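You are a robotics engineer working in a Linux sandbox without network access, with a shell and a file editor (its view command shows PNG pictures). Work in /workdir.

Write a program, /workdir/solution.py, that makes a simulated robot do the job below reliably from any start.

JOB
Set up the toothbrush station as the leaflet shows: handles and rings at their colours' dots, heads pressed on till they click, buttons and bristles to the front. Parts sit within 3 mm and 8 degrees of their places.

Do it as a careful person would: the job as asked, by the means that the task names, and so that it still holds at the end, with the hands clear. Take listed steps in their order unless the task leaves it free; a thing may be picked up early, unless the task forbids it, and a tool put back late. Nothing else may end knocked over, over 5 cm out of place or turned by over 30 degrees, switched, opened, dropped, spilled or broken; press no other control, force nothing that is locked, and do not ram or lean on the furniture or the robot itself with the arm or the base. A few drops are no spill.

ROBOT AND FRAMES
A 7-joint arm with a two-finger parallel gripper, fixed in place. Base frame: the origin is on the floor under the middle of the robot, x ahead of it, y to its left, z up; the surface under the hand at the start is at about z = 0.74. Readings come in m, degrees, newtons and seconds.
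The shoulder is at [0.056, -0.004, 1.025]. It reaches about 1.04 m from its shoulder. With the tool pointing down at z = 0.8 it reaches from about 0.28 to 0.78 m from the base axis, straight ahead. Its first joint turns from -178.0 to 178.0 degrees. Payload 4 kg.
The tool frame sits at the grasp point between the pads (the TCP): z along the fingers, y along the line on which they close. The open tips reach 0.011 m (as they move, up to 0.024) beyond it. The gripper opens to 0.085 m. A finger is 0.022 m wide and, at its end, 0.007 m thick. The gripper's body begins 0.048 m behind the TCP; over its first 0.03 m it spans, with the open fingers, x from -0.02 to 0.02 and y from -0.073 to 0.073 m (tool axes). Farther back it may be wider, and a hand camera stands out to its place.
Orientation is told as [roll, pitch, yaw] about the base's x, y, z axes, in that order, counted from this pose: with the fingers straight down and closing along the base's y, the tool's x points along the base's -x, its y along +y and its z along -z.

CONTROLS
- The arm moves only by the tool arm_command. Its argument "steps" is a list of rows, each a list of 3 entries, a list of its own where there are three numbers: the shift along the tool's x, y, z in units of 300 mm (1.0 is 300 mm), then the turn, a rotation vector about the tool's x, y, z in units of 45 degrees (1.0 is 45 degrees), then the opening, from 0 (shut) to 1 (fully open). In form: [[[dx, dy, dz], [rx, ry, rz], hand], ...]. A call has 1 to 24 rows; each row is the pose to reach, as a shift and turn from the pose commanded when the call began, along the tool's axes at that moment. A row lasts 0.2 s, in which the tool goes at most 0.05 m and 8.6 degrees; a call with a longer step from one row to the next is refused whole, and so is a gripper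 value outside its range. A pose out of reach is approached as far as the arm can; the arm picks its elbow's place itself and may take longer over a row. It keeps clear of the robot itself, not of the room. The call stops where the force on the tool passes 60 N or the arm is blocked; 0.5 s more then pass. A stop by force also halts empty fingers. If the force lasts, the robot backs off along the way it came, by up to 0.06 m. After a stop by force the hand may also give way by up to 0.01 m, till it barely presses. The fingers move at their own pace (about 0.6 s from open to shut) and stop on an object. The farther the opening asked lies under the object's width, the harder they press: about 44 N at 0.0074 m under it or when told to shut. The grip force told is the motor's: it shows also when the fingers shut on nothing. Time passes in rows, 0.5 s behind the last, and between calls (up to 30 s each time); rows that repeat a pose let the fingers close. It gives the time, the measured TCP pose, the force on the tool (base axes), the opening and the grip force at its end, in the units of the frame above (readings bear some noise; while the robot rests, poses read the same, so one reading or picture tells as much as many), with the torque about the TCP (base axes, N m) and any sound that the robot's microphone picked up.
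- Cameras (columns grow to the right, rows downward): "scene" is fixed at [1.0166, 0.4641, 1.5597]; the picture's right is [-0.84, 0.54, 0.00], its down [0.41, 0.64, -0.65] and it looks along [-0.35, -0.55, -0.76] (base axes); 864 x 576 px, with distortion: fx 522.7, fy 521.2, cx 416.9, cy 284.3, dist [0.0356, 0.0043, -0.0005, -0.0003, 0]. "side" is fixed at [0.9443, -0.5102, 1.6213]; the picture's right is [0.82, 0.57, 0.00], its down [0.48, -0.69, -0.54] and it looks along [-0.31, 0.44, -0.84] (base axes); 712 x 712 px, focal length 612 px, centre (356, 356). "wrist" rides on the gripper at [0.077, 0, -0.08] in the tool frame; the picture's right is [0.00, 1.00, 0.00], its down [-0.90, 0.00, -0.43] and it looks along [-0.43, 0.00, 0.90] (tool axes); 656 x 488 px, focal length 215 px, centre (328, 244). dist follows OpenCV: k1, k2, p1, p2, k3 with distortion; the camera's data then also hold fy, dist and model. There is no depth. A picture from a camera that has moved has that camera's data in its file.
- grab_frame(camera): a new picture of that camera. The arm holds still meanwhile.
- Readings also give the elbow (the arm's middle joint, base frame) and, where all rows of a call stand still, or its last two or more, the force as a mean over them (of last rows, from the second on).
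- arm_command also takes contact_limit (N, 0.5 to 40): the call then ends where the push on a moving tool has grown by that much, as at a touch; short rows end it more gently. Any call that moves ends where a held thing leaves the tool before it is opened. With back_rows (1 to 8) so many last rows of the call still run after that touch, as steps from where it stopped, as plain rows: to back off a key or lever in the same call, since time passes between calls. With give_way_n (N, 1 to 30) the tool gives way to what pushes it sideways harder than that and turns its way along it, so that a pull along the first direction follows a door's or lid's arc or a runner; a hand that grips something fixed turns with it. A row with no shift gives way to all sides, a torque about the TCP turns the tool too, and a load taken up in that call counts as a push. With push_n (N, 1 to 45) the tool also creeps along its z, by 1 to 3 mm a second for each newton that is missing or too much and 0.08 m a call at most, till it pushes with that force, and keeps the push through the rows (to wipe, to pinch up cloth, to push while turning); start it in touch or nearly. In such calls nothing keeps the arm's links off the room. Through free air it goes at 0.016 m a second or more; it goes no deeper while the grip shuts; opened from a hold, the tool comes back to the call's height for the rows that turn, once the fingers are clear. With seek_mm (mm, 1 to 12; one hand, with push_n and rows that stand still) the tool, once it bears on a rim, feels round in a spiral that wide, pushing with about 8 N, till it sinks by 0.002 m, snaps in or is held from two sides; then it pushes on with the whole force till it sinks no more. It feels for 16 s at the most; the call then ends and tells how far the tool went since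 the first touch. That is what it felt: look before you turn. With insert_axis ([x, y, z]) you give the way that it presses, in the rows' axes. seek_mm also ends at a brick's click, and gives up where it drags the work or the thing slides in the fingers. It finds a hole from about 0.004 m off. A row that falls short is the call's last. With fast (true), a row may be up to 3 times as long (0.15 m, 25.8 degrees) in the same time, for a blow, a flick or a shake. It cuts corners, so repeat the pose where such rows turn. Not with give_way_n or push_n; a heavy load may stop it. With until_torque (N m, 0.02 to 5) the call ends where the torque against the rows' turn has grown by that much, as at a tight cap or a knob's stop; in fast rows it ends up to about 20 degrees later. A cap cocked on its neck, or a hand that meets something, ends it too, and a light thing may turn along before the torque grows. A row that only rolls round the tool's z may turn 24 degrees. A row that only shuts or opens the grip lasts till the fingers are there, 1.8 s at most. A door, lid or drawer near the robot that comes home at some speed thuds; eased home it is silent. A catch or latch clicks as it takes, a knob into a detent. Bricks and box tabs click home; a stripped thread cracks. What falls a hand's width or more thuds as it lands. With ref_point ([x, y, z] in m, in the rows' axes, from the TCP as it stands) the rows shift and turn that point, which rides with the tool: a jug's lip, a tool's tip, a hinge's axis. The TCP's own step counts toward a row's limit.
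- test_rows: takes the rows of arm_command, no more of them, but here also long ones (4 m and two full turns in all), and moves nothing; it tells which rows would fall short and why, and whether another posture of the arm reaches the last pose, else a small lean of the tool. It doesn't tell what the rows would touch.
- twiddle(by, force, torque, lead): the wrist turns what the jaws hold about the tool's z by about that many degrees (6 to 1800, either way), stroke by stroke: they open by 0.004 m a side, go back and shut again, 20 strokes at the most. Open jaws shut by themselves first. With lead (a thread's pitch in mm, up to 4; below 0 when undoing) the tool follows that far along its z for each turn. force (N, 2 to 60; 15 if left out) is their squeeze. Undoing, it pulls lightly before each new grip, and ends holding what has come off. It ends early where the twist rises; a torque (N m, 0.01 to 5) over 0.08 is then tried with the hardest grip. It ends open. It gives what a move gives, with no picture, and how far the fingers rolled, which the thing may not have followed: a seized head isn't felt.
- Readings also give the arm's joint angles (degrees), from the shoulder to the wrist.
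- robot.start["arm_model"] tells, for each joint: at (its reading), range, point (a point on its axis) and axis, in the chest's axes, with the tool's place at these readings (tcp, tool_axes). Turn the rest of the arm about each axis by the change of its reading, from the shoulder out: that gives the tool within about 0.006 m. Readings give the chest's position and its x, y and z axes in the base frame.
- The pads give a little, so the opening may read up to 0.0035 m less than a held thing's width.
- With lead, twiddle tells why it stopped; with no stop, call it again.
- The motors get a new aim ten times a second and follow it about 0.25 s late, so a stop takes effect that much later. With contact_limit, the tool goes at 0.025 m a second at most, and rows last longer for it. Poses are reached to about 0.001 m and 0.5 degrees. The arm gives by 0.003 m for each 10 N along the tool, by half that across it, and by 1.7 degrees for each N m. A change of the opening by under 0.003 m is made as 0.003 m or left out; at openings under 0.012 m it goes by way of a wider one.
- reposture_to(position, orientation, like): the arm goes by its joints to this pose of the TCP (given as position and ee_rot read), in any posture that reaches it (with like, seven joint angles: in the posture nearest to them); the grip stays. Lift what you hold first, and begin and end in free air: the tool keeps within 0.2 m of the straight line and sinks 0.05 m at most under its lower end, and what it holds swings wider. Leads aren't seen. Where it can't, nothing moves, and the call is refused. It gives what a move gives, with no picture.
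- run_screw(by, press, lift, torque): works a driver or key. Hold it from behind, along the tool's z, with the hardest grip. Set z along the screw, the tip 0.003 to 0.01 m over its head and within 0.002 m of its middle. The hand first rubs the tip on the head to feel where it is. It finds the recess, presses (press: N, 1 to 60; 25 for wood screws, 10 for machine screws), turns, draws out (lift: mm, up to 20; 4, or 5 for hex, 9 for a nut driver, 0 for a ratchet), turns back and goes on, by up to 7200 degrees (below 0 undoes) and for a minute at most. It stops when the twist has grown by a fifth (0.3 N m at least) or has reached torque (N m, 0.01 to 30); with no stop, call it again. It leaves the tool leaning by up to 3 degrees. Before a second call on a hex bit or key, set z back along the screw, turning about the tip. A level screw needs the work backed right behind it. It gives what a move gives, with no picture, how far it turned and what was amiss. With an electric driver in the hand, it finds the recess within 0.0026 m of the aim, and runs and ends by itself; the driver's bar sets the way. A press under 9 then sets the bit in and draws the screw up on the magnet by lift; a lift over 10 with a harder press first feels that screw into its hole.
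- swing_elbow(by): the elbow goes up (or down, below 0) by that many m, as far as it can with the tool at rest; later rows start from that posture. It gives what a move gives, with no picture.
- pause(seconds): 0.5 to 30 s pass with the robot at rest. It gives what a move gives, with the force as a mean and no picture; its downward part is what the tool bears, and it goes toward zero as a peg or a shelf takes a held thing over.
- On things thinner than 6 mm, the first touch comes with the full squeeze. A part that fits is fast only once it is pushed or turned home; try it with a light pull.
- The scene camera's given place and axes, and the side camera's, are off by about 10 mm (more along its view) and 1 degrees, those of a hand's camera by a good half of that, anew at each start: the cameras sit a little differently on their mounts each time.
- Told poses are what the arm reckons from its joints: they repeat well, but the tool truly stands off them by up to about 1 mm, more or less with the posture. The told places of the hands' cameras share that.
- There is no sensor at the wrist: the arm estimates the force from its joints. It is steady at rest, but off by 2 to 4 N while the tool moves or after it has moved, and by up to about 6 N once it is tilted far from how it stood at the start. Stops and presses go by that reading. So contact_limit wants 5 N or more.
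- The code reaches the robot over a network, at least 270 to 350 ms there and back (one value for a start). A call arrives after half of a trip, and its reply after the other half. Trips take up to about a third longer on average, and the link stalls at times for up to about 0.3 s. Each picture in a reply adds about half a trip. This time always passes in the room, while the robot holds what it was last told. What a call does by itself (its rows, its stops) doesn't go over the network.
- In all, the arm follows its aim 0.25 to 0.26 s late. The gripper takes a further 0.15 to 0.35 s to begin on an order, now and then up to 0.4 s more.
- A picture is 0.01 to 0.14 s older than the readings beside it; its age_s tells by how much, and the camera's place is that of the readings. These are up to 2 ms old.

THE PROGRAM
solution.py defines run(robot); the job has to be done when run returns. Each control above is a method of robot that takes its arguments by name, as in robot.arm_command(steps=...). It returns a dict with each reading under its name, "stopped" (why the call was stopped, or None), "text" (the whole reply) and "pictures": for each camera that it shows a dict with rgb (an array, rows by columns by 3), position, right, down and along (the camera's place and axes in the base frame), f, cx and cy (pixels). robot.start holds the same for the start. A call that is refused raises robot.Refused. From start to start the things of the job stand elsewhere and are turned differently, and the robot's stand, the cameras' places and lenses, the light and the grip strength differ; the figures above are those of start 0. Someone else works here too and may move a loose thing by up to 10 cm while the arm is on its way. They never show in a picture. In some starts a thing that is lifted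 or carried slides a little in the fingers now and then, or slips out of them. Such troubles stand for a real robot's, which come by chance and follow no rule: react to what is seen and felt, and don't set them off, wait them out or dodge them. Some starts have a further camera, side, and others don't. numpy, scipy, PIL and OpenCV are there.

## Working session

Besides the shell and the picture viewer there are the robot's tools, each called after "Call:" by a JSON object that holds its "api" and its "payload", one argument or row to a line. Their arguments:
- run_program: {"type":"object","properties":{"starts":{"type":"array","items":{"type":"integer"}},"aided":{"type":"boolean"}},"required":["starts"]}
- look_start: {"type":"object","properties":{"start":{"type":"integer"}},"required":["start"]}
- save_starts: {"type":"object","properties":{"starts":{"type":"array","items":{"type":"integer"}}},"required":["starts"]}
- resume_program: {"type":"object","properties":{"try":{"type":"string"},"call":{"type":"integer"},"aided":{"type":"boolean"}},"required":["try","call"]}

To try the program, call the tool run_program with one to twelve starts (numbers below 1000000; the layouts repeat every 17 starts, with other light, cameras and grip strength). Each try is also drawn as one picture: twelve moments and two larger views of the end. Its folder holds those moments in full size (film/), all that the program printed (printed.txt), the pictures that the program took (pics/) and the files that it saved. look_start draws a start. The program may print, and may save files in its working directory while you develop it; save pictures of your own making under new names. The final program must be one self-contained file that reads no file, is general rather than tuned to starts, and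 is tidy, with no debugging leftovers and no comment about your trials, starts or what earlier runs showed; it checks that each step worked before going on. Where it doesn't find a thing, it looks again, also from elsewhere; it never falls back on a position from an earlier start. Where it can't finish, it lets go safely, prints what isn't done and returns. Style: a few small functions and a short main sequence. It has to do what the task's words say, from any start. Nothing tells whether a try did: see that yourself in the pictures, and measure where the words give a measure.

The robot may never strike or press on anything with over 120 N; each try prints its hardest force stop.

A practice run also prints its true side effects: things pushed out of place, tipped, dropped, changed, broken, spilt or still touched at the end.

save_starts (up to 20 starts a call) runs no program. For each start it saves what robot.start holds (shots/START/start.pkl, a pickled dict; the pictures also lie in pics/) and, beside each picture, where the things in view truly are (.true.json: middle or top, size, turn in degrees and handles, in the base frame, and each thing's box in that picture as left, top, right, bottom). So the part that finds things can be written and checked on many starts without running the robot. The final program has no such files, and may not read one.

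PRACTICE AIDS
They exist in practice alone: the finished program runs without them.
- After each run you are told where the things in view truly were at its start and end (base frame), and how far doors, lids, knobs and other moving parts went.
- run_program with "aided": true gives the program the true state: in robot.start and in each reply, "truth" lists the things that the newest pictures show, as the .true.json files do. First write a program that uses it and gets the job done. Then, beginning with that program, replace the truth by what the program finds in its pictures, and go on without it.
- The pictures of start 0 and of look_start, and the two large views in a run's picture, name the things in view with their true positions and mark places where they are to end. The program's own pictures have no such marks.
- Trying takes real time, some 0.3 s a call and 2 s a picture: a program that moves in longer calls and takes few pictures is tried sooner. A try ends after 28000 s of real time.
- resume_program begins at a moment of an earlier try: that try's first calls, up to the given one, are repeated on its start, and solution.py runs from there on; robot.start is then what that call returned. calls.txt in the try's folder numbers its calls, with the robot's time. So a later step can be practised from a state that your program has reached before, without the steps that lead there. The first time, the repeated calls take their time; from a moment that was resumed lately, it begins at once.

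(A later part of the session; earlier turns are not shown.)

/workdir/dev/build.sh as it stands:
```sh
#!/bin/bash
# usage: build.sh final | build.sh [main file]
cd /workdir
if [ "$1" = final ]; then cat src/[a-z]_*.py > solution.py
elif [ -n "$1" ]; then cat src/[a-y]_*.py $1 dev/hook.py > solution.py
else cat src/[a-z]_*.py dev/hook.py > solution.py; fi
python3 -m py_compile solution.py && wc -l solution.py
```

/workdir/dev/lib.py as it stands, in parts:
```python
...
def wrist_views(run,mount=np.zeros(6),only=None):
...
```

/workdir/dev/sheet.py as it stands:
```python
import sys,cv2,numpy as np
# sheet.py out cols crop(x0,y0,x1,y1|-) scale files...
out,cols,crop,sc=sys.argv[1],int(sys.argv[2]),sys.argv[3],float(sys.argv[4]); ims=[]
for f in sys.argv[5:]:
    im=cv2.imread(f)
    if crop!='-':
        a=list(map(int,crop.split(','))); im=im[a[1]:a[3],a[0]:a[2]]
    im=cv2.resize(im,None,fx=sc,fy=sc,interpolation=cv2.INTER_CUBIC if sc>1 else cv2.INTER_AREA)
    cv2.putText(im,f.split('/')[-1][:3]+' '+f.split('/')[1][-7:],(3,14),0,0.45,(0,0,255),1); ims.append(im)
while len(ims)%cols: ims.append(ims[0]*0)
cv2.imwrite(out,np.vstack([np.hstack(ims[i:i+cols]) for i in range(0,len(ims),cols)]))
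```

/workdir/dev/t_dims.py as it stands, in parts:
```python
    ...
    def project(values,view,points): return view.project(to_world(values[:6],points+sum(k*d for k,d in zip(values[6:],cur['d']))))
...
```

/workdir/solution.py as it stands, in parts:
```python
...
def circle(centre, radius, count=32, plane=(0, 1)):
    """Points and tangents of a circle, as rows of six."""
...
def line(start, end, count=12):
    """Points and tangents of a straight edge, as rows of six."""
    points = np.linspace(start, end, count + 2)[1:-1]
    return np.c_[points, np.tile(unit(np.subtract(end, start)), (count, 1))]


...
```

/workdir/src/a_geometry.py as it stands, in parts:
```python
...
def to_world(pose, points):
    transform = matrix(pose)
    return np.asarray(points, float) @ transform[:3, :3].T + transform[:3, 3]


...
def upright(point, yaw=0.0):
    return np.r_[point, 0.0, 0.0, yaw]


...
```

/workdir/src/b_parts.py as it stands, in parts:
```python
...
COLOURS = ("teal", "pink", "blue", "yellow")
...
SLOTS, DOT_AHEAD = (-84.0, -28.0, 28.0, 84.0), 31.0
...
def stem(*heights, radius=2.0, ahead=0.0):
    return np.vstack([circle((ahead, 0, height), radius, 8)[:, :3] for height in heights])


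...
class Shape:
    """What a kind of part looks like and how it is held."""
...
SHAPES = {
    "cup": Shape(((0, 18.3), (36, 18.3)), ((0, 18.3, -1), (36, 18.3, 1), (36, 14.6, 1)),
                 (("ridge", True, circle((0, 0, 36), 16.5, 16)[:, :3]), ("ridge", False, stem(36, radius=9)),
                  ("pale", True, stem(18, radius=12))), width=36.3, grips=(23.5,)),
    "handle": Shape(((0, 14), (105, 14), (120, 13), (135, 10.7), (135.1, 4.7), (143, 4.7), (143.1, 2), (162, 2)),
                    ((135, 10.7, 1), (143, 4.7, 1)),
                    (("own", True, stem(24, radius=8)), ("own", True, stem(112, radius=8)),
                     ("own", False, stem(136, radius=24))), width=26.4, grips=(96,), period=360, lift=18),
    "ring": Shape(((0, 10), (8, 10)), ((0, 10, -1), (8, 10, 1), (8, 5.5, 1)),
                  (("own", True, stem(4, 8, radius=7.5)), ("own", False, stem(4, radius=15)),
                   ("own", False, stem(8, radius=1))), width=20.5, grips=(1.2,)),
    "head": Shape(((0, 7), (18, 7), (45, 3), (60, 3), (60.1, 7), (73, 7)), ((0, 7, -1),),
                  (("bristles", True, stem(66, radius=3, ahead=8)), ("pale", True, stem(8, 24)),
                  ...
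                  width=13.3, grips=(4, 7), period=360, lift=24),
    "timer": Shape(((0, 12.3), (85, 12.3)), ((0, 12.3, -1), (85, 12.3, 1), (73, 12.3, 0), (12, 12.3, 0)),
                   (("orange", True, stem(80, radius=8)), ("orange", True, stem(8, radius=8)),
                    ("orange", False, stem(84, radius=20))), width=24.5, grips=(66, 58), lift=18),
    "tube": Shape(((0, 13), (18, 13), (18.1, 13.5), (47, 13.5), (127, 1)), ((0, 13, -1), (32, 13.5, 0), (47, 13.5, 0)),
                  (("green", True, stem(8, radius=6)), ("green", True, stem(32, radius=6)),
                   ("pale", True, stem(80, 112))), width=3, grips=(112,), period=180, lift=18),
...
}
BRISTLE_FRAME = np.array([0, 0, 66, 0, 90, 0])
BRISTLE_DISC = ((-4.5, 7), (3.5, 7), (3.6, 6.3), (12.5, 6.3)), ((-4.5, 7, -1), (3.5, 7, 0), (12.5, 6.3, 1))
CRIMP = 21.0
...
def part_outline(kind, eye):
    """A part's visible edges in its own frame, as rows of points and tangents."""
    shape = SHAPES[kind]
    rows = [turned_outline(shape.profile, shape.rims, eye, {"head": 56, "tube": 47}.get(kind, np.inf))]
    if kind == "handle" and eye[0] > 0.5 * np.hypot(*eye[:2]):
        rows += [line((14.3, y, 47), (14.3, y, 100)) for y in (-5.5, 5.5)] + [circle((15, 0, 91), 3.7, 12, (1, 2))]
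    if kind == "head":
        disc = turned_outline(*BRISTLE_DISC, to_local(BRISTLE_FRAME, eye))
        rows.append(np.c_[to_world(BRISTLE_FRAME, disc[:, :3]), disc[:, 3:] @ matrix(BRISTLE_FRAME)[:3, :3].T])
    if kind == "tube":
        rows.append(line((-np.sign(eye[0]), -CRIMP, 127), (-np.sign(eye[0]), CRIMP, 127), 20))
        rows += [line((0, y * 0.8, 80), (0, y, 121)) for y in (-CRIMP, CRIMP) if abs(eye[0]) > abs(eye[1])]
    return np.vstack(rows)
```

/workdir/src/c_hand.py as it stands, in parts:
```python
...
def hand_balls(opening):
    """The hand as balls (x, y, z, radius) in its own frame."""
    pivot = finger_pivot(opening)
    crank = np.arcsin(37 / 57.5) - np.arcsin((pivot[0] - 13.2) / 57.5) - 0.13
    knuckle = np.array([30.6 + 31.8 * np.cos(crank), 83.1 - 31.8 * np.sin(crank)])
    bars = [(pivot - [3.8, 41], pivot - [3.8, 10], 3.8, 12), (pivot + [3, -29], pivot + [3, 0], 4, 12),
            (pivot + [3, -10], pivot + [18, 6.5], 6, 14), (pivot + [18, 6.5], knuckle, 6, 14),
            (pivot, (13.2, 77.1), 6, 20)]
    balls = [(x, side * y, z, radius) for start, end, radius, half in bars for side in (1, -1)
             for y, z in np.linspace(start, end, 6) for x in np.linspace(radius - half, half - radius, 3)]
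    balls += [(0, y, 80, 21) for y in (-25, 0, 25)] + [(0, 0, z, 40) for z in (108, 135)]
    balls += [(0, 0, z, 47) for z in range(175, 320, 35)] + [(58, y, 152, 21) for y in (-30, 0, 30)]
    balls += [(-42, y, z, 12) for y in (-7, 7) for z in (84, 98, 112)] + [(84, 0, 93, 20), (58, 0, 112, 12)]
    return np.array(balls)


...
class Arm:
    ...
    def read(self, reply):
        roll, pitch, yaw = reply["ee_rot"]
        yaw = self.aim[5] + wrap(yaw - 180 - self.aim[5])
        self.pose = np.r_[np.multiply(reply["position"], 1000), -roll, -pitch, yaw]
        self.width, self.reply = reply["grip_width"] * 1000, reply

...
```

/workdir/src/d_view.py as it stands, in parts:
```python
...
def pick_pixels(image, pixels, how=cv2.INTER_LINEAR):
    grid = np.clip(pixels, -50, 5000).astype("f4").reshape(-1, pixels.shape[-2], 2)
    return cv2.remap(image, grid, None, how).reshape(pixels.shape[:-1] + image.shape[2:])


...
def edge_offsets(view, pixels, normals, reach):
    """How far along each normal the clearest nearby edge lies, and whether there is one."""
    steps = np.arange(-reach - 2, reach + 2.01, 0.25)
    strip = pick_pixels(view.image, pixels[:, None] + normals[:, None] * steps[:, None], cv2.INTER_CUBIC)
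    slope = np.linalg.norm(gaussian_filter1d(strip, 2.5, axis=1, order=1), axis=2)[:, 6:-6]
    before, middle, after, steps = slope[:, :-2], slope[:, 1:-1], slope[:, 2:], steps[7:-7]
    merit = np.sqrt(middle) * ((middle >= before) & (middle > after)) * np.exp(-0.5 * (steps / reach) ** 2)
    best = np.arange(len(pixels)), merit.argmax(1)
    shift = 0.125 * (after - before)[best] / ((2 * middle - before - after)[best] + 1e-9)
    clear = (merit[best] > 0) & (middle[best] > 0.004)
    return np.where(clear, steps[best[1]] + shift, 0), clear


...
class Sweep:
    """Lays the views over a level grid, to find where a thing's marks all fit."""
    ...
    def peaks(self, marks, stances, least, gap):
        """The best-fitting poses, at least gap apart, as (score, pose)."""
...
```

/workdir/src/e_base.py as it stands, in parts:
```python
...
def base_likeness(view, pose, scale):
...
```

View /workdir/v/a.png

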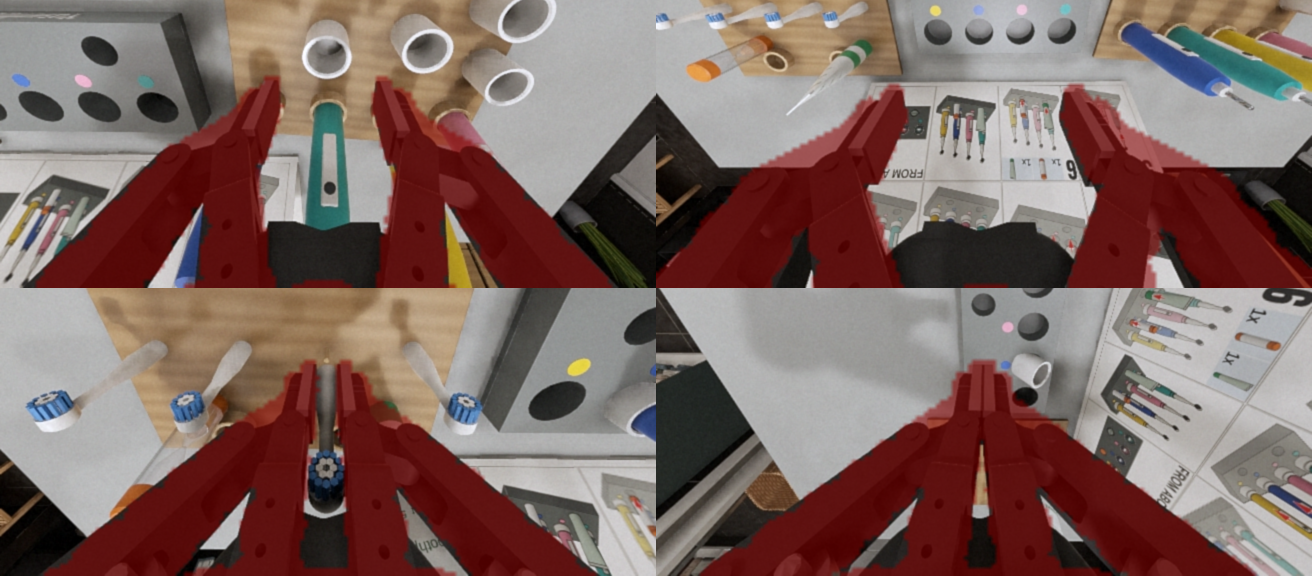

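```bash
cd /workdir && python3 - <<'EOF'
s=open('src/b_parts.py').read()
s=s.replace('''Shape(((0, 18.3), (36, 18.3)), ((0, 18.3, -1), (36, 18.3, 1), (36, 14.6, 1)),''','''Shape(((0, 18.6), (36, 18.6)), ((0, 18.2, -1), (36, 18.7, 1), (35, 14.9, 1)),''')
s=s.replace('''((0, 14), (105, 14), (120, 13), (135, 10.7), (135.1, 4.7), (143, 4.7), (143.1, 2), (162, 2)),
                    ((135, 10.7, 1), (143, 4.7, 1)),''','''((0, 14), (105, 13.9), (120, 12.8), (135.4, 10.5), (135.5, 5), (143, 5), (143.1, 2), (162, 2)),
                    ((135.4, 10.5, 1), (143, 5, 1)),''')
s=s.replace("(8, 5.5, 1)","(7.6, 5.8, 1)").replace("((0, 7), (18, 7), (45, 3), (60, 3), (60.1, 7), (73, 7)), ((0, 7, -1),)","((0, 7), (18, 7.2), (45, 3.4), (60, 3), (60.1, 7), (73, 7)), ((0, 6.7, -1),)")
s=s.replace("((0, 12.3), (85, 12.3)), ((0, 12.3, -1), (85, 12.3, 1),","((0, 12.3), (84, 12.3)), ((0, 12, -1), (84, 12.3, 1),")
s=s.replace("((0, 13), (18, 13), (18.1, 13.5), (47, 13.5), (127, 1)), ((0, 13, -1), (32, 13.5, 0), (47, 13.5, 0))","((0, 12.8), (18, 13.4), (53, 13.4), (127, 1)), ((0, 12.4, -1), (37, 13.4, 0), (53, 13.4, 0))")
s=s.replace('("green", True, stem(32, radius=6))','("green", True, stem(36, radius=6))').replace('"tube": 47','"tube": 53')
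s=s.replace("[0, 0, 66, 0, 90, 0]","[0, 0, 66.5, 0, 90, 0]").replace("((-4.5, 7), (3.5, 7), (3.6, 6.3), (12.5, 6.3)), ((-4.5, 7, -1), (3.5, 7, 0), (12.5, 6.3, 1))","((-4, 5.8), (0, 6.6), (11.6, 6)), ((-4, 5.5, -1), (4.2, 6.2, 0), (11.6, 5.7, 1))")
s=s.replace("line((14.3, y, 47), (14.3, y, 100))","line((13.5, y, 47), (13.5, y, 102))").replace("circle((15, 0, 91)","circle((15.1, 0, 94.8)").replace("CRIMP, 127)","CRIMP, 127.5)")
open('src/b_parts.py','w').write(s)
s=open('src/c_hand.py').read()
s=s.replace("balls += [(0, y, 80, 21) for y in (-25, 0, 25)] +","balls += [(x, y, 60 + abs(y) / 3, 12) for x in (-8, 8) for y in (-24, -8, 8, 24)]\n    balls += [(0, y, 80, 21) for y in (-25, 0, 25)] +")
open('src/c_hand.py','w').write(s)
s=open('src/d_view.py').read()
s=s.replace("/ shown\n","/ max(shown, 1)\n")
s=s.replace("shift = 0.125 * (after - before)[best] / ((2 * middle - before - after)[best] + 1e-9)","shift = 0.125 * (after - before)[best] / np.maximum((2 * middle - before - after)[best], 1e-9)")
open('src/d_view.py','w').write(s)
s=open('dev/main_survey.py').read()
import re
s=re.sub(r"\n *print\((?!'calib').*","",s)
open('dev/main_survey.py','w').write(s)
EOF
dev/build.sh dev/main_survey.py; sed -n 532p solution.py
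```

```text
649 solution.py
    grey = view.sample("pale", to_world(pose, line((DOT_AHEAD + 13, -100, 0), (DOT_AHEAD + 13, 100, 0))[:, :3])).mean()
```

Call:
{"api": "run_program", "payload": {
  "starts": [18,20,24,26,31,33]
}}

```text
start 18: the program crashed; ended at 13 s after 4 calls; force stops 0; side effects: none; picture: runs/008_start18/film.png
truly, at the start (base frame, m): drip cup middle [0.603, -0.42, 0.766], turned -172.0 degrees; teal brush handle middle [0.51, -0.283, 0.829], turned 90.0 degrees; teal marker ring middle [0.655, 0.223, 0.752], turned 90.0 degrees; drip cup middle [0.689, -0.41, 0.766], turned 90.0 degrees; pink brush handle middle [0.51, -0.411, 0.829], turned 90.0 degrees; pink marker ring middle [0.655, 0.351, 0.752], turned 90.0 degrees; drip cup middle [0.64, -0.213, 0.766], turned 19.0 degrees; blue brush handle middle [0.51, -0.219, 0.829], turned 90.0 degrees; blue marker ring middle [0.655, 0.159, 0.752], turned 90.0 degrees; drip cup middle [0.578, -0.353, 0.766], turned -83.0 degrees; yellow brush handle middle [0.51, -0.347, 0.829], turned 90.0 degrees; yellow marker ring middle [0.655, 0.287, 0.752], turned 90.0 degrees; mint toothpaste tube middle [0.471, 0.276, 0.811], turned 27.0 degrees; sand timer middle [0.535, 0.286, 0.79], turned 107.0 degrees; brush head middle [0.577, 0.159, 0.784], turned 90.0 degrees; brush head middle [0.577, 0.223, 0.784], turned 90.0 degrees
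truly, at the end (base frame, m): drip cup middle [0.603, -0.42, 0.766], turned -172.0 degrees; teal brush handle middle [0.51, -0.283, 0.829], turned 90.0 degrees; teal marker ring middle [0.655, 0.223, 0.752], turned 90.0 degrees; drip cup middle [0.689, -0.41, 0.766], turned 90.0 degrees; pink brush handle middle [0.51, -0.411, 0.829], turned 90.0 degrees; pink marker ring middle [0.655, 0.351, 0.752], turned 90.0 degrees; drip cup middle [0.64, -0.213, 0.766], turned 19.0 degrees; blue brush handle middle [0.51, -0.219, 0.829], turned 90.0 degrees; blue marker ring middle [0.655, 0.159, 0.752], turned 90.0 degrees; drip cup middle [0.578, -0.353, 0.766], turned -83.0 degrees; yellow brush handle middle [0.51, -0.347, 0.829], turned 90.0 degrees; yellow marker ring middle [0.655, 0.287, 0.752], turned 90.0 degrees; mint toothpaste tube middle [0.471, 0.276, 0.811], turned 27.0 degrees; sand timer middle [0.535, 0.286, 0.79], turned 107.0 degrees; brush head middle [0.577, 0.159, 0.784], turned 90.0 degrees; brush head middle [0.577, 0.223, 0.784], turned 90.0 degrees
solution.py:533: RuntimeWarning: divide by zero encountered in scalar divide
  holes = ramp(brightness(0) / brightness(2 * DOT_AHEAD + 10), 1.0, 0.8)
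Traceback (most recent call last):
  File "solution.py", line 648, in run
    try: _run(p)
         ~~~~^^^
  File "solution.py", line 624, in run
    views.append(look(arm, at(base, *spot)))
                           ~~^^^^^^^^^^^^^
  File "solution.py", line 614, in at
    return drawn_in(np.r_[to_world(base, [x, y, z]), 0, pitch, base[5] + yaw])
                          ~~~~~~~~^^^^^^^^^^^^^^^^^
  File "solution.py", line 36, in to_world
    transform = matrix(pose)
  File "solution.py", line 24, in matrix
    result[:3, :3] = Rotation.from_euler("xyz", pose[3:], degrees=True).as_matrix()
                                                ~~~~^^^^
TypeError: 'NoneType' object is not subscriptable

start 20: the program ran to its end; ended at 67 s after 41 calls; force stops 0; side effects: none; picture: runs/008_start20/film.png
truly, at the start (base frame, m): drip cup middle [0.628, -0.231, 0.766], turned -178.0 degrees; teal brush handle middle [0.569, -0.24, 0.829], turned 94.0 degrees; teal marker ring middle [0.738, 0.264, 0.752], turned -49.0 degrees; drip cup middle [0.7, -0.271, 0.766], turned -27.0 degrees; pink brush handle middle [0.577, -0.368, 0.829], turned 94.0 degrees; pink marker ring middle [0.71, 0.403, 0.752], turned 93.0 degrees; drip cup middle [0.668, -0.354, 0.766], turned -30.0 degrees; blue brush handle middle [0.565, -0.177, 0.829], turned 94.0 degrees; blue marker ring middle [0.722, 0.211, 0.752], turned 93.0 degrees; drip cup middle [0.722, -0.158, 0.766], turned -162.0 degrees; yellow brush handle middle [0.573, -0.304, 0.829], turned 94.0 degrees; yellow marker ring middle [0.714, 0.339, 0.752], turned 93.0 degrees; mint toothpaste tube middle [0.575, 0.387, 0.811], turned -105.0 degrees; sand timer middle [0.572, 0.31, 0.79], turned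 175.0 degrees; brush head middle [0.644, 0.207, 0.784], turned 93.0 degrees; brush head middle [0.64, 0.27, 0.784], turned 93.0 degrees
truly, at the end (base frame, m): drip cup middle [0.628, -0.231, 0.766], turned -178.0 degrees; teal brush handle middle [0.569, -0.24, 0.829], turned 94.0 degrees; teal marker ring middle [0.738, 0.264, 0.752], turned -49.0 degrees; drip cup middle [0.7, -0.271, 0.766], turned -27.0 degrees; pink brush handle middle [0.577, -0.368, 0.829], turned 94.0 degrees; pink marker ring middle [0.71, 0.403, 0.752], turned 93.0 degrees; drip cup middle [0.668, -0.354, 0.766], turned -30.0 degrees; blue brush handle middle [0.565, -0.177, 0.829], turned 94.0 degrees; blue marker ring middle [0.722, 0.211, 0.752], turned 93.0 degrees; drip cup middle [0.722, -0.158, 0.766], turned -162.0 degrees; yellow brush handle middle [0.573, -0.304, 0.829], turned 94.0 degrees; yellow marker ring middle [0.714, 0.339, 0.752], turned 93.0 degrees; mint toothpaste tube middle [0.575, 0.387, 0.811], turned -105.0 degrees; sand timer middle [0.572, 0.31, 0.79], turned 175.0 degrees; brush head middle [0.644, 0.207, 0.784], turned 93.0 degrees; brush head middle [0.64, 0.27, 0.784], turned 93.0 degrees
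calib [ 5.69  1.25  8.42 -0.13 -0.12 -0.17] [5.9284e+02 2.0290e+01 7.6759e+02 0.0000e+00 0.0000e+00 1.4000e-01] 0.9864864864864865

start 24: the program ran to its end; ended at 67 s after 41 calls; force stops 0; side effects: none; picture: runs/008_start24/film.png
truly, at the start (base frame, m): drip cup middle [0.642, -0.394, 0.766], turned 176.0 degrees; teal brush handle middle [0.581, -0.277, 0.829], turned 94.0 degrees; teal marker ring middle [0.711, 0.214, 0.752], turned 87.0 degrees; drip cup middle [0.704, -0.286, 0.766], turned -160.0 degrees; pink brush handle middle [0.589, -0.405, 0.829], turned 94.0 degrees; pink marker ring middle [0.717, 0.342, 0.752], turned 87.0 degrees; drip cup middle [0.636, -0.331, 0.766], turned 6.0 degrees; blue brush handle middle [0.577, -0.213, 0.829], turned 94.0 degrees; blue marker ring middle [0.708, 0.15, 0.752], turned 87.0 degrees; drip cup middle [0.717, -0.213, 0.766], turned 111.0 degrees; yellow brush handle middle [0.585, -0.341, 0.829], turned 94.0 degrees; yellow marker ring middle [0.699, 0.273, 0.752], turned 104.0 degrees; mint toothpaste tube middle [0.568, 0.237, 0.811], turned 129.0 degrees; sand timer middle [0.553, 0.153, 0.79], turned -66.0 degrees; brush head middle [0.63, 0.154, 0.784], turned 87.0 degrees; brush head middle [0.633, 0.218, 0.784], turned 87.0 degrees
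truly, at the end (base frame, m): drip cup middle [0.642, -0.394, 0.766], turned 176.0 degrees; teal brush handle middle [0.581, -0.277, 0.829], turned 94.0 degrees; teal marker ring middle [0.711, 0.214, 0.752], turned 87.0 degrees; drip cup middle [0.704, -0.286, 0.766], turned -160.0 degrees; pink brush handle middle [0.589, -0.405, 0.829], turned 94.0 degrees; pink marker ring middle [0.717, 0.342, 0.752], turned 87.0 degrees; drip cup middle [0.636, -0.331, 0.766], turned 6.0 degrees; blue brush handle middle [0.577, -0.213, 0.829], turned 94.0 degrees; blue marker ring middle [0.708, 0.15, 0.752], turned 87.0 degrees; drip cup middle [0.717, -0.213, 0.766], turned 111.0 degrees; yellow brush handle middle [0.585, -0.341, 0.829], turned 94.0 degrees; yellow marker ring middle [0.699, 0.273, 0.752], turned 104.0 degrees; mint toothpaste tube middle [0.568, 0.237, 0.811], turned 129.0 degrees; sand timer middle [0.553, 0.153, 0.79], turned -66.0 degrees; brush head middle [0.63, 0.154, 0.784], turned 87.0 degrees; brush head middle [0.633, 0.218, 0.784], turned 87.0 degrees
solution.py:533: RuntimeWarning: divide by zero encountered in scalar divide
  holes = ramp(brightness(0) / brightness(2 * DOT_AHEAD + 10), 1.0, 0.8)
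calib [ 2.65 -2.15  8.01  0.08 -0.04  1.11] [ 5.9178e+02 -2.9880e+01  7.6782e+02  0.0000e+00  0.0000e+00  1.1000e-01] 0.9864738805970149

start 26: the program ran to its end; ended at 67 s after 41 calls; force stops 0; side effects: none; picture: runs/008_start26/film.png
truly, at the start (base frame, m): drip cup middle [0.635, -0.261, 0.766], turned 90.0 degrees; teal brush handle middle [0.51, -0.133, 0.829], turned 90.0 degrees; teal marker ring middle [0.647, 0.393, 0.752], turned -163.0 degrees; drip cup middle [0.596, -0.182, 0.766], turned -87.0 degrees; pink brush handle middle [0.51, -0.261, 0.829], turned 90.0 degrees; pink marker ring middle [0.655, 0.501, 0.752], turned 90.0 degrees; drip cup middle [0.672, -0.103, 0.766], turned -115.0 degrees; blue brush handle middle [0.51, -0.069, 0.829], turned 90.0 degrees; blue marker ring middle [0.636, 0.316, 0.752], turned -102.0 degrees; drip cup middle [0.687, -0.255, 0.766], turned -93.0 degrees; yellow brush handle middle [0.51, -0.197, 0.829], turned 90.0 degrees; yellow marker ring middle [0.64, 0.44, 0.752], turned -87.0 degrees; mint toothpaste tube middle [0.509, 0.409, 0.811], turned -23.0 degrees; sand timer middle [0.495, 0.455, 0.79], turned 90.0 degrees; brush head middle [0.577, 0.309, 0.784], turned 90.0 degrees; brush head middle [0.577, 0.373, 0.784], turned 90.0 degrees
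truly, at the end (base frame, m): drip cup middle [0.635, -0.261, 0.766], turned 90.0 degrees; teal brush handle middle [0.51, -0.133, 0.829], turned 90.0 degrees; teal marker ring middle [0.647, 0.393, 0.752], turned -163.0 degrees; drip cup middle [0.596, -0.182, 0.766], turned -87.0 degrees; pink brush handle middle [0.51, -0.261, 0.829], turned 90.0 degrees; pink marker ring middle [0.655, 0.501, 0.752], turned 90.0 degrees; drip cup middle [0.672, -0.103, 0.766], turned -115.0 degrees; blue brush handle middle [0.51, -0.069, 0.829], turned 90.0 degrees; blue marker ring middle [0.636, 0.316, 0.752], turned -102.0 degrees; drip cup middle [0.687, -0.255, 0.766], turned -93.0 degrees; yellow brush handle middle [0.51, -0.197, 0.829], turned 90.0 degrees; yellow marker ring middle [0.64, 0.44, 0.752], turned -87.0 degrees; mint toothpaste tube middle [0.509, 0.409, 0.811], turned -23.0 degrees; sand timer middle [0.495, 0.455, 0.79], turned 90.0 degrees; brush head middle [0.577, 0.309, 0.784], turned 90.0 degrees; brush head middle [0.577, 0.373, 0.784], turned 90.0 degrees
calib [ 2.18 -6.87  2.52  0.05  0.19  0.06] [5.4295e+02 1.2032e+02 7.6783e+02 0.0000e+00 0.0000e+00 2.0000e-01] 0.9962634283045306

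start 31: the program ran to its end; ended at 67 s after 41 calls; force stops 0; side effects: none; picture: runs/008_start31/film.png
truly, at the start (base frame, m): drip cup middle [0.622, -0.306, 0.766], turned -1.0 degrees; teal brush handle middle [0.56, -0.233, 0.829], turned 90.0 degrees; teal marker ring middle [0.705, 0.273, 0.752], turned 90.0 degrees; drip cup middle [0.731, -0.355, 0.766], turned 9.0 degrees; pink brush handle middle [0.56, -0.361, 0.829], turned 90.0 degrees; pink marker ring middle [0.721, 0.413, 0.752], turned 162.0 degrees; drip cup middle [0.622, -0.167, 0.766], turned 93.0 degrees; blue brush handle middle [0.56, -0.169, 0.829], turned 90.0 degrees; blue marker ring middle [0.705, 0.209, 0.752], turned 90.0 degrees; drip cup middle [0.727, -0.195, 0.766], turned -12.0 degrees; yellow brush handle middle [0.56, -0.297, 0.829], turned 90.0 degrees; yellow marker ring middle [0.705, 0.337, 0.752], turned 90.0 degrees; mint toothpaste tube middle [0.562, 0.292, 0.811], turned 120.0 degrees; sand timer middle [0.545, 0.355, 0.79], turned 90.0 degrees; brush head middle [0.627, 0.209, 0.784], turned 90.0 degrees; brush head middle [0.627, 0.273, 0.784], turned 90.0 degrees
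truly, at the end (base frame, m): drip cup middle [0.622, -0.306, 0.766], turned -1.0 degrees; teal brush handle middle [0.56, -0.233, 0.829], turned 90.0 degrees; teal marker ring middle [0.705, 0.273, 0.752], turned 90.0 degrees; drip cup middle [0.731, -0.355, 0.766], turned 9.0 degrees; pink brush handle middle [0.56, -0.361, 0.829], turned 90.0 degrees; pink marker ring middle [0.721, 0.413, 0.752], turned 162.0 degrees; drip cup middle [0.622, -0.167, 0.766], turned 93.0 degrees; blue brush handle middle [0.56, -0.169, 0.829], turned 90.0 degrees; blue marker ring middle [0.705, 0.209, 0.752], turned 90.0 degrees; drip cup middle [0.727, -0.195, 0.766], turned -12.0 degrees; yellow brush handle middle [0.56, -0.297, 0.829], turned 90.0 degrees; yellow marker ring middle [0.705, 0.337, 0.752], turned 90.0 degrees; mint toothpaste tube middle [0.562, 0.292, 0.811], turned 120.0 degrees; sand timer middle [0.545, 0.355, 0.79], turned 90.0 degrees; brush head middle [0.627, 0.209, 0.784], turned 90.0 degrees; brush head middle [0.627, 0.273, 0.784], turned 90.0 degrees
calib [ 4.25  1.44  0.83 -0.72  0.01 -0.43] [ 5.9280e+02  2.0320e+01  7.6818e+02  0.0000e+00  0.0000e+00 -3.0000e-02] 0.9855140186915888

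start 33: the program crashed; ended at 14 s after 4 calls; force stops 0; side effects: none; picture: runs/008_start33/film.png
truly, at the start (base frame, m): drip cup middle [0.685, -0.361, 0.766], turned 90.0 degrees; teal brush handle middle [0.56, -0.233, 0.829], turned 90.0 degrees; teal marker ring middle [0.71, 0.26, 0.752], turned 90.0 degrees; drip cup middle [0.627, -0.366, 0.766], turned 78.0 degrees; pink brush handle middle [0.56, -0.361, 0.829], turned 90.0 degrees; pink marker ring middle [0.711, 0.388, 0.752], turned 90.0 degrees; drip cup middle [0.625, -0.156, 0.766], turned -18.0 degrees; blue brush handle middle [0.56, -0.169, 0.829], turned 90.0 degrees; blue marker ring middle [0.71, 0.196, 0.752], turned 90.0 degrees; drip cup middle [0.732, -0.303, 0.766], turned 24.0 degrees; yellow brush handle middle [0.56, -0.297, 0.829], turned 90.0 degrees; yellow marker ring middle [0.717, 0.311, 0.752], turned 23.0 degrees; mint toothpaste tube middle [0.529, 0.322, 0.811], turned 173.0 degrees; sand timer middle [0.583, 0.354, 0.79], turned 9.0 degrees; brush head middle [0.632, 0.196, 0.784], turned 90.0 degrees; brush head middle [0.632, 0.26, 0.784], turned 90.0 degrees
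truly, at the end (base frame, m): drip cup middle [0.685, -0.361, 0.766], turned 90.0 degrees; teal brush handle middle [0.56, -0.233, 0.829], turned 90.0 degrees; teal marker ring middle [0.71, 0.26, 0.752], turned 90.0 degrees; drip cup middle [0.627, -0.366, 0.766], turned 78.0 degrees; pink brush handle middle [0.56, -0.361, 0.829], turned 90.0 degrees; pink marker ring middle [0.711, 0.388, 0.752], turned 90.0 degrees; drip cup middle [0.625, -0.156, 0.766], turned -18.0 degrees; blue brush handle middle [0.56, -0.169, 0.829], turned 90.0 degrees; blue marker ring middle [0.71, 0.196, 0.752], turned 90.0 degrees; drip cup middle [0.732, -0.303, 0.766], turned 24.0 degrees; yellow brush handle middle [0.56, -0.297, 0.829], turned 90.0 degrees; yellow marker ring middle [0.717, 0.311, 0.752], turned 23.0 degrees; mint toothpaste tube middle [0.529, 0.322, 0.811], turned 173.0 degrees; sand timer middle [0.583, 0.354, 0.79], turned 9.0 degrees; brush head middle [0.632, 0.196, 0.784], turned 90.0 degrees; brush head middle [0.632, 0.26, 0.784], turned 90.0 degrees
solution.py:533: RuntimeWarning: divide by zero encountered in scalar divide
  holes = ramp(brightness(0) / brightness(2 * DOT_AHEAD + 10), 1.0, 0.8)
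Traceback (most recent call last):
  File "solution.py", line 648, in run
    try: _run(p)
         ~~~~^^^
  File "solution.py", line 624, in run
    views.append(look(arm, at(base, *spot)))
                           ~~^^^^^^^^^^^^^
  File "solution.py", line 614, in at
    return drawn_in(np.r_[to_world(base, [x, y, z]), 0, pitch, base[5] + yaw])
                          ~~~~~~~~^^^^^^^^^^^^^^^^^
  File "solution.py", line 36, in to_world
    transform = matrix(pose)
  File "solution.py", line 24, in matrix
    result[:3, :3] = Rotation.from_euler("xyz", pose[3:], degrees=True).as_matrix()
                                                ~~~~^^^^
TypeError: 'NoneType' object is not subscriptable
```

```bash
cd /workdir && python3 dev/sheet.py v/a.png 2 - 1 $(ls runs/008_start18/pics/*wrist.png | tail -1) $(ls runs/008_start33/pics/*wrist.png | tail -1); cd dev; cat > t_x.py <<'EOF'
from lib import *
for s,b in ((18,[543,-30,768]),(33,[593,20,768])):
    v=wrist_views(f'../runs/008_start{s}')[0]
    sweep = Sweep([v], upright([0, 0, 768]), (-100, 1000), (-900, 900), 2.5)
    for colour in COLOURS: print(colour,[(round(float(sc),2),p[:2].round()) for sc,p in sweep.peaks([(colour, True, stem(0, radius=3)), (colour, False, stem(0, radius=15))], [np.zeros(6)], 0.3, 15)[:4]])
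    for y in SLOTS:
        c=pick_pixels(v.image,v.project(to_world(upright(b),circle((31,y,0),1,4)[:,:3]))); print(cv2.cvtColor(c.mean(0)[None,None],cv2.COLOR_RGB2HSV).round(2))
    print(base_likeness(v,upright(b),1.0))
EOF
python3 t_x.py
```

```text
teal [(1.0, array([ 582., -112.])), (1.0, array([358.,   0.])), (0.85, array([662., 200.])), (0.83, array([ 408., -478.]))]
pink [(0.97, array([400.,  18.])), (0.87, array([360.,  22.])), (0.81, array([ 490., -480.])), (0.81, array([658., 322.]))]
blue [(1.0, array([582.,  -2.])), (0.98, array([580., 190.])), (0.96, array([582., 342.])), (0.89, array([580., 270.]))]
yellow [(1.0, array([582.,  52.])), (0.91, array([410.,  58.])), (0.87, array([375.,  65.])), (0.83, array([ 432., -518.]))]
[[[184.3    0.11   0.69]]]
[[[273.44   0.04   0.75]]]
[[[220.44   0.06   0.73]]]
[[[60.69  0.06  0.64]]]
0.0
teal [(1.0, array([625., -62.])), (0.99, array([392.,  55.])), (0.82, array([710., 245.])), (0.78, array([ 445., -420.]))]
pink [(1.0, array([438.,  72.])), (0.99, array([708., 370.])), (0.87, array([398.,  78.])), (0.82, array([ 520., -455.]))]
blue [(1.0, array([625.,  50.])), (0.99, array([628., 395.])), (0.99, array([625., 235.])), (0.94, array([625., 315.]))]
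yellow [(1.0, array([625., 108.])), (0.95, array([448., 115.])), (0.87, array([410., 122.])), (0.86, array([718., 300.]))]
[[[184.4   0.4   0.8]]]
[[[319.74   0.15   0.91]]]
[[[223.6    0.4    0.85]]]
[[[51.63  0.59  0.85]]]
0.16161141
```

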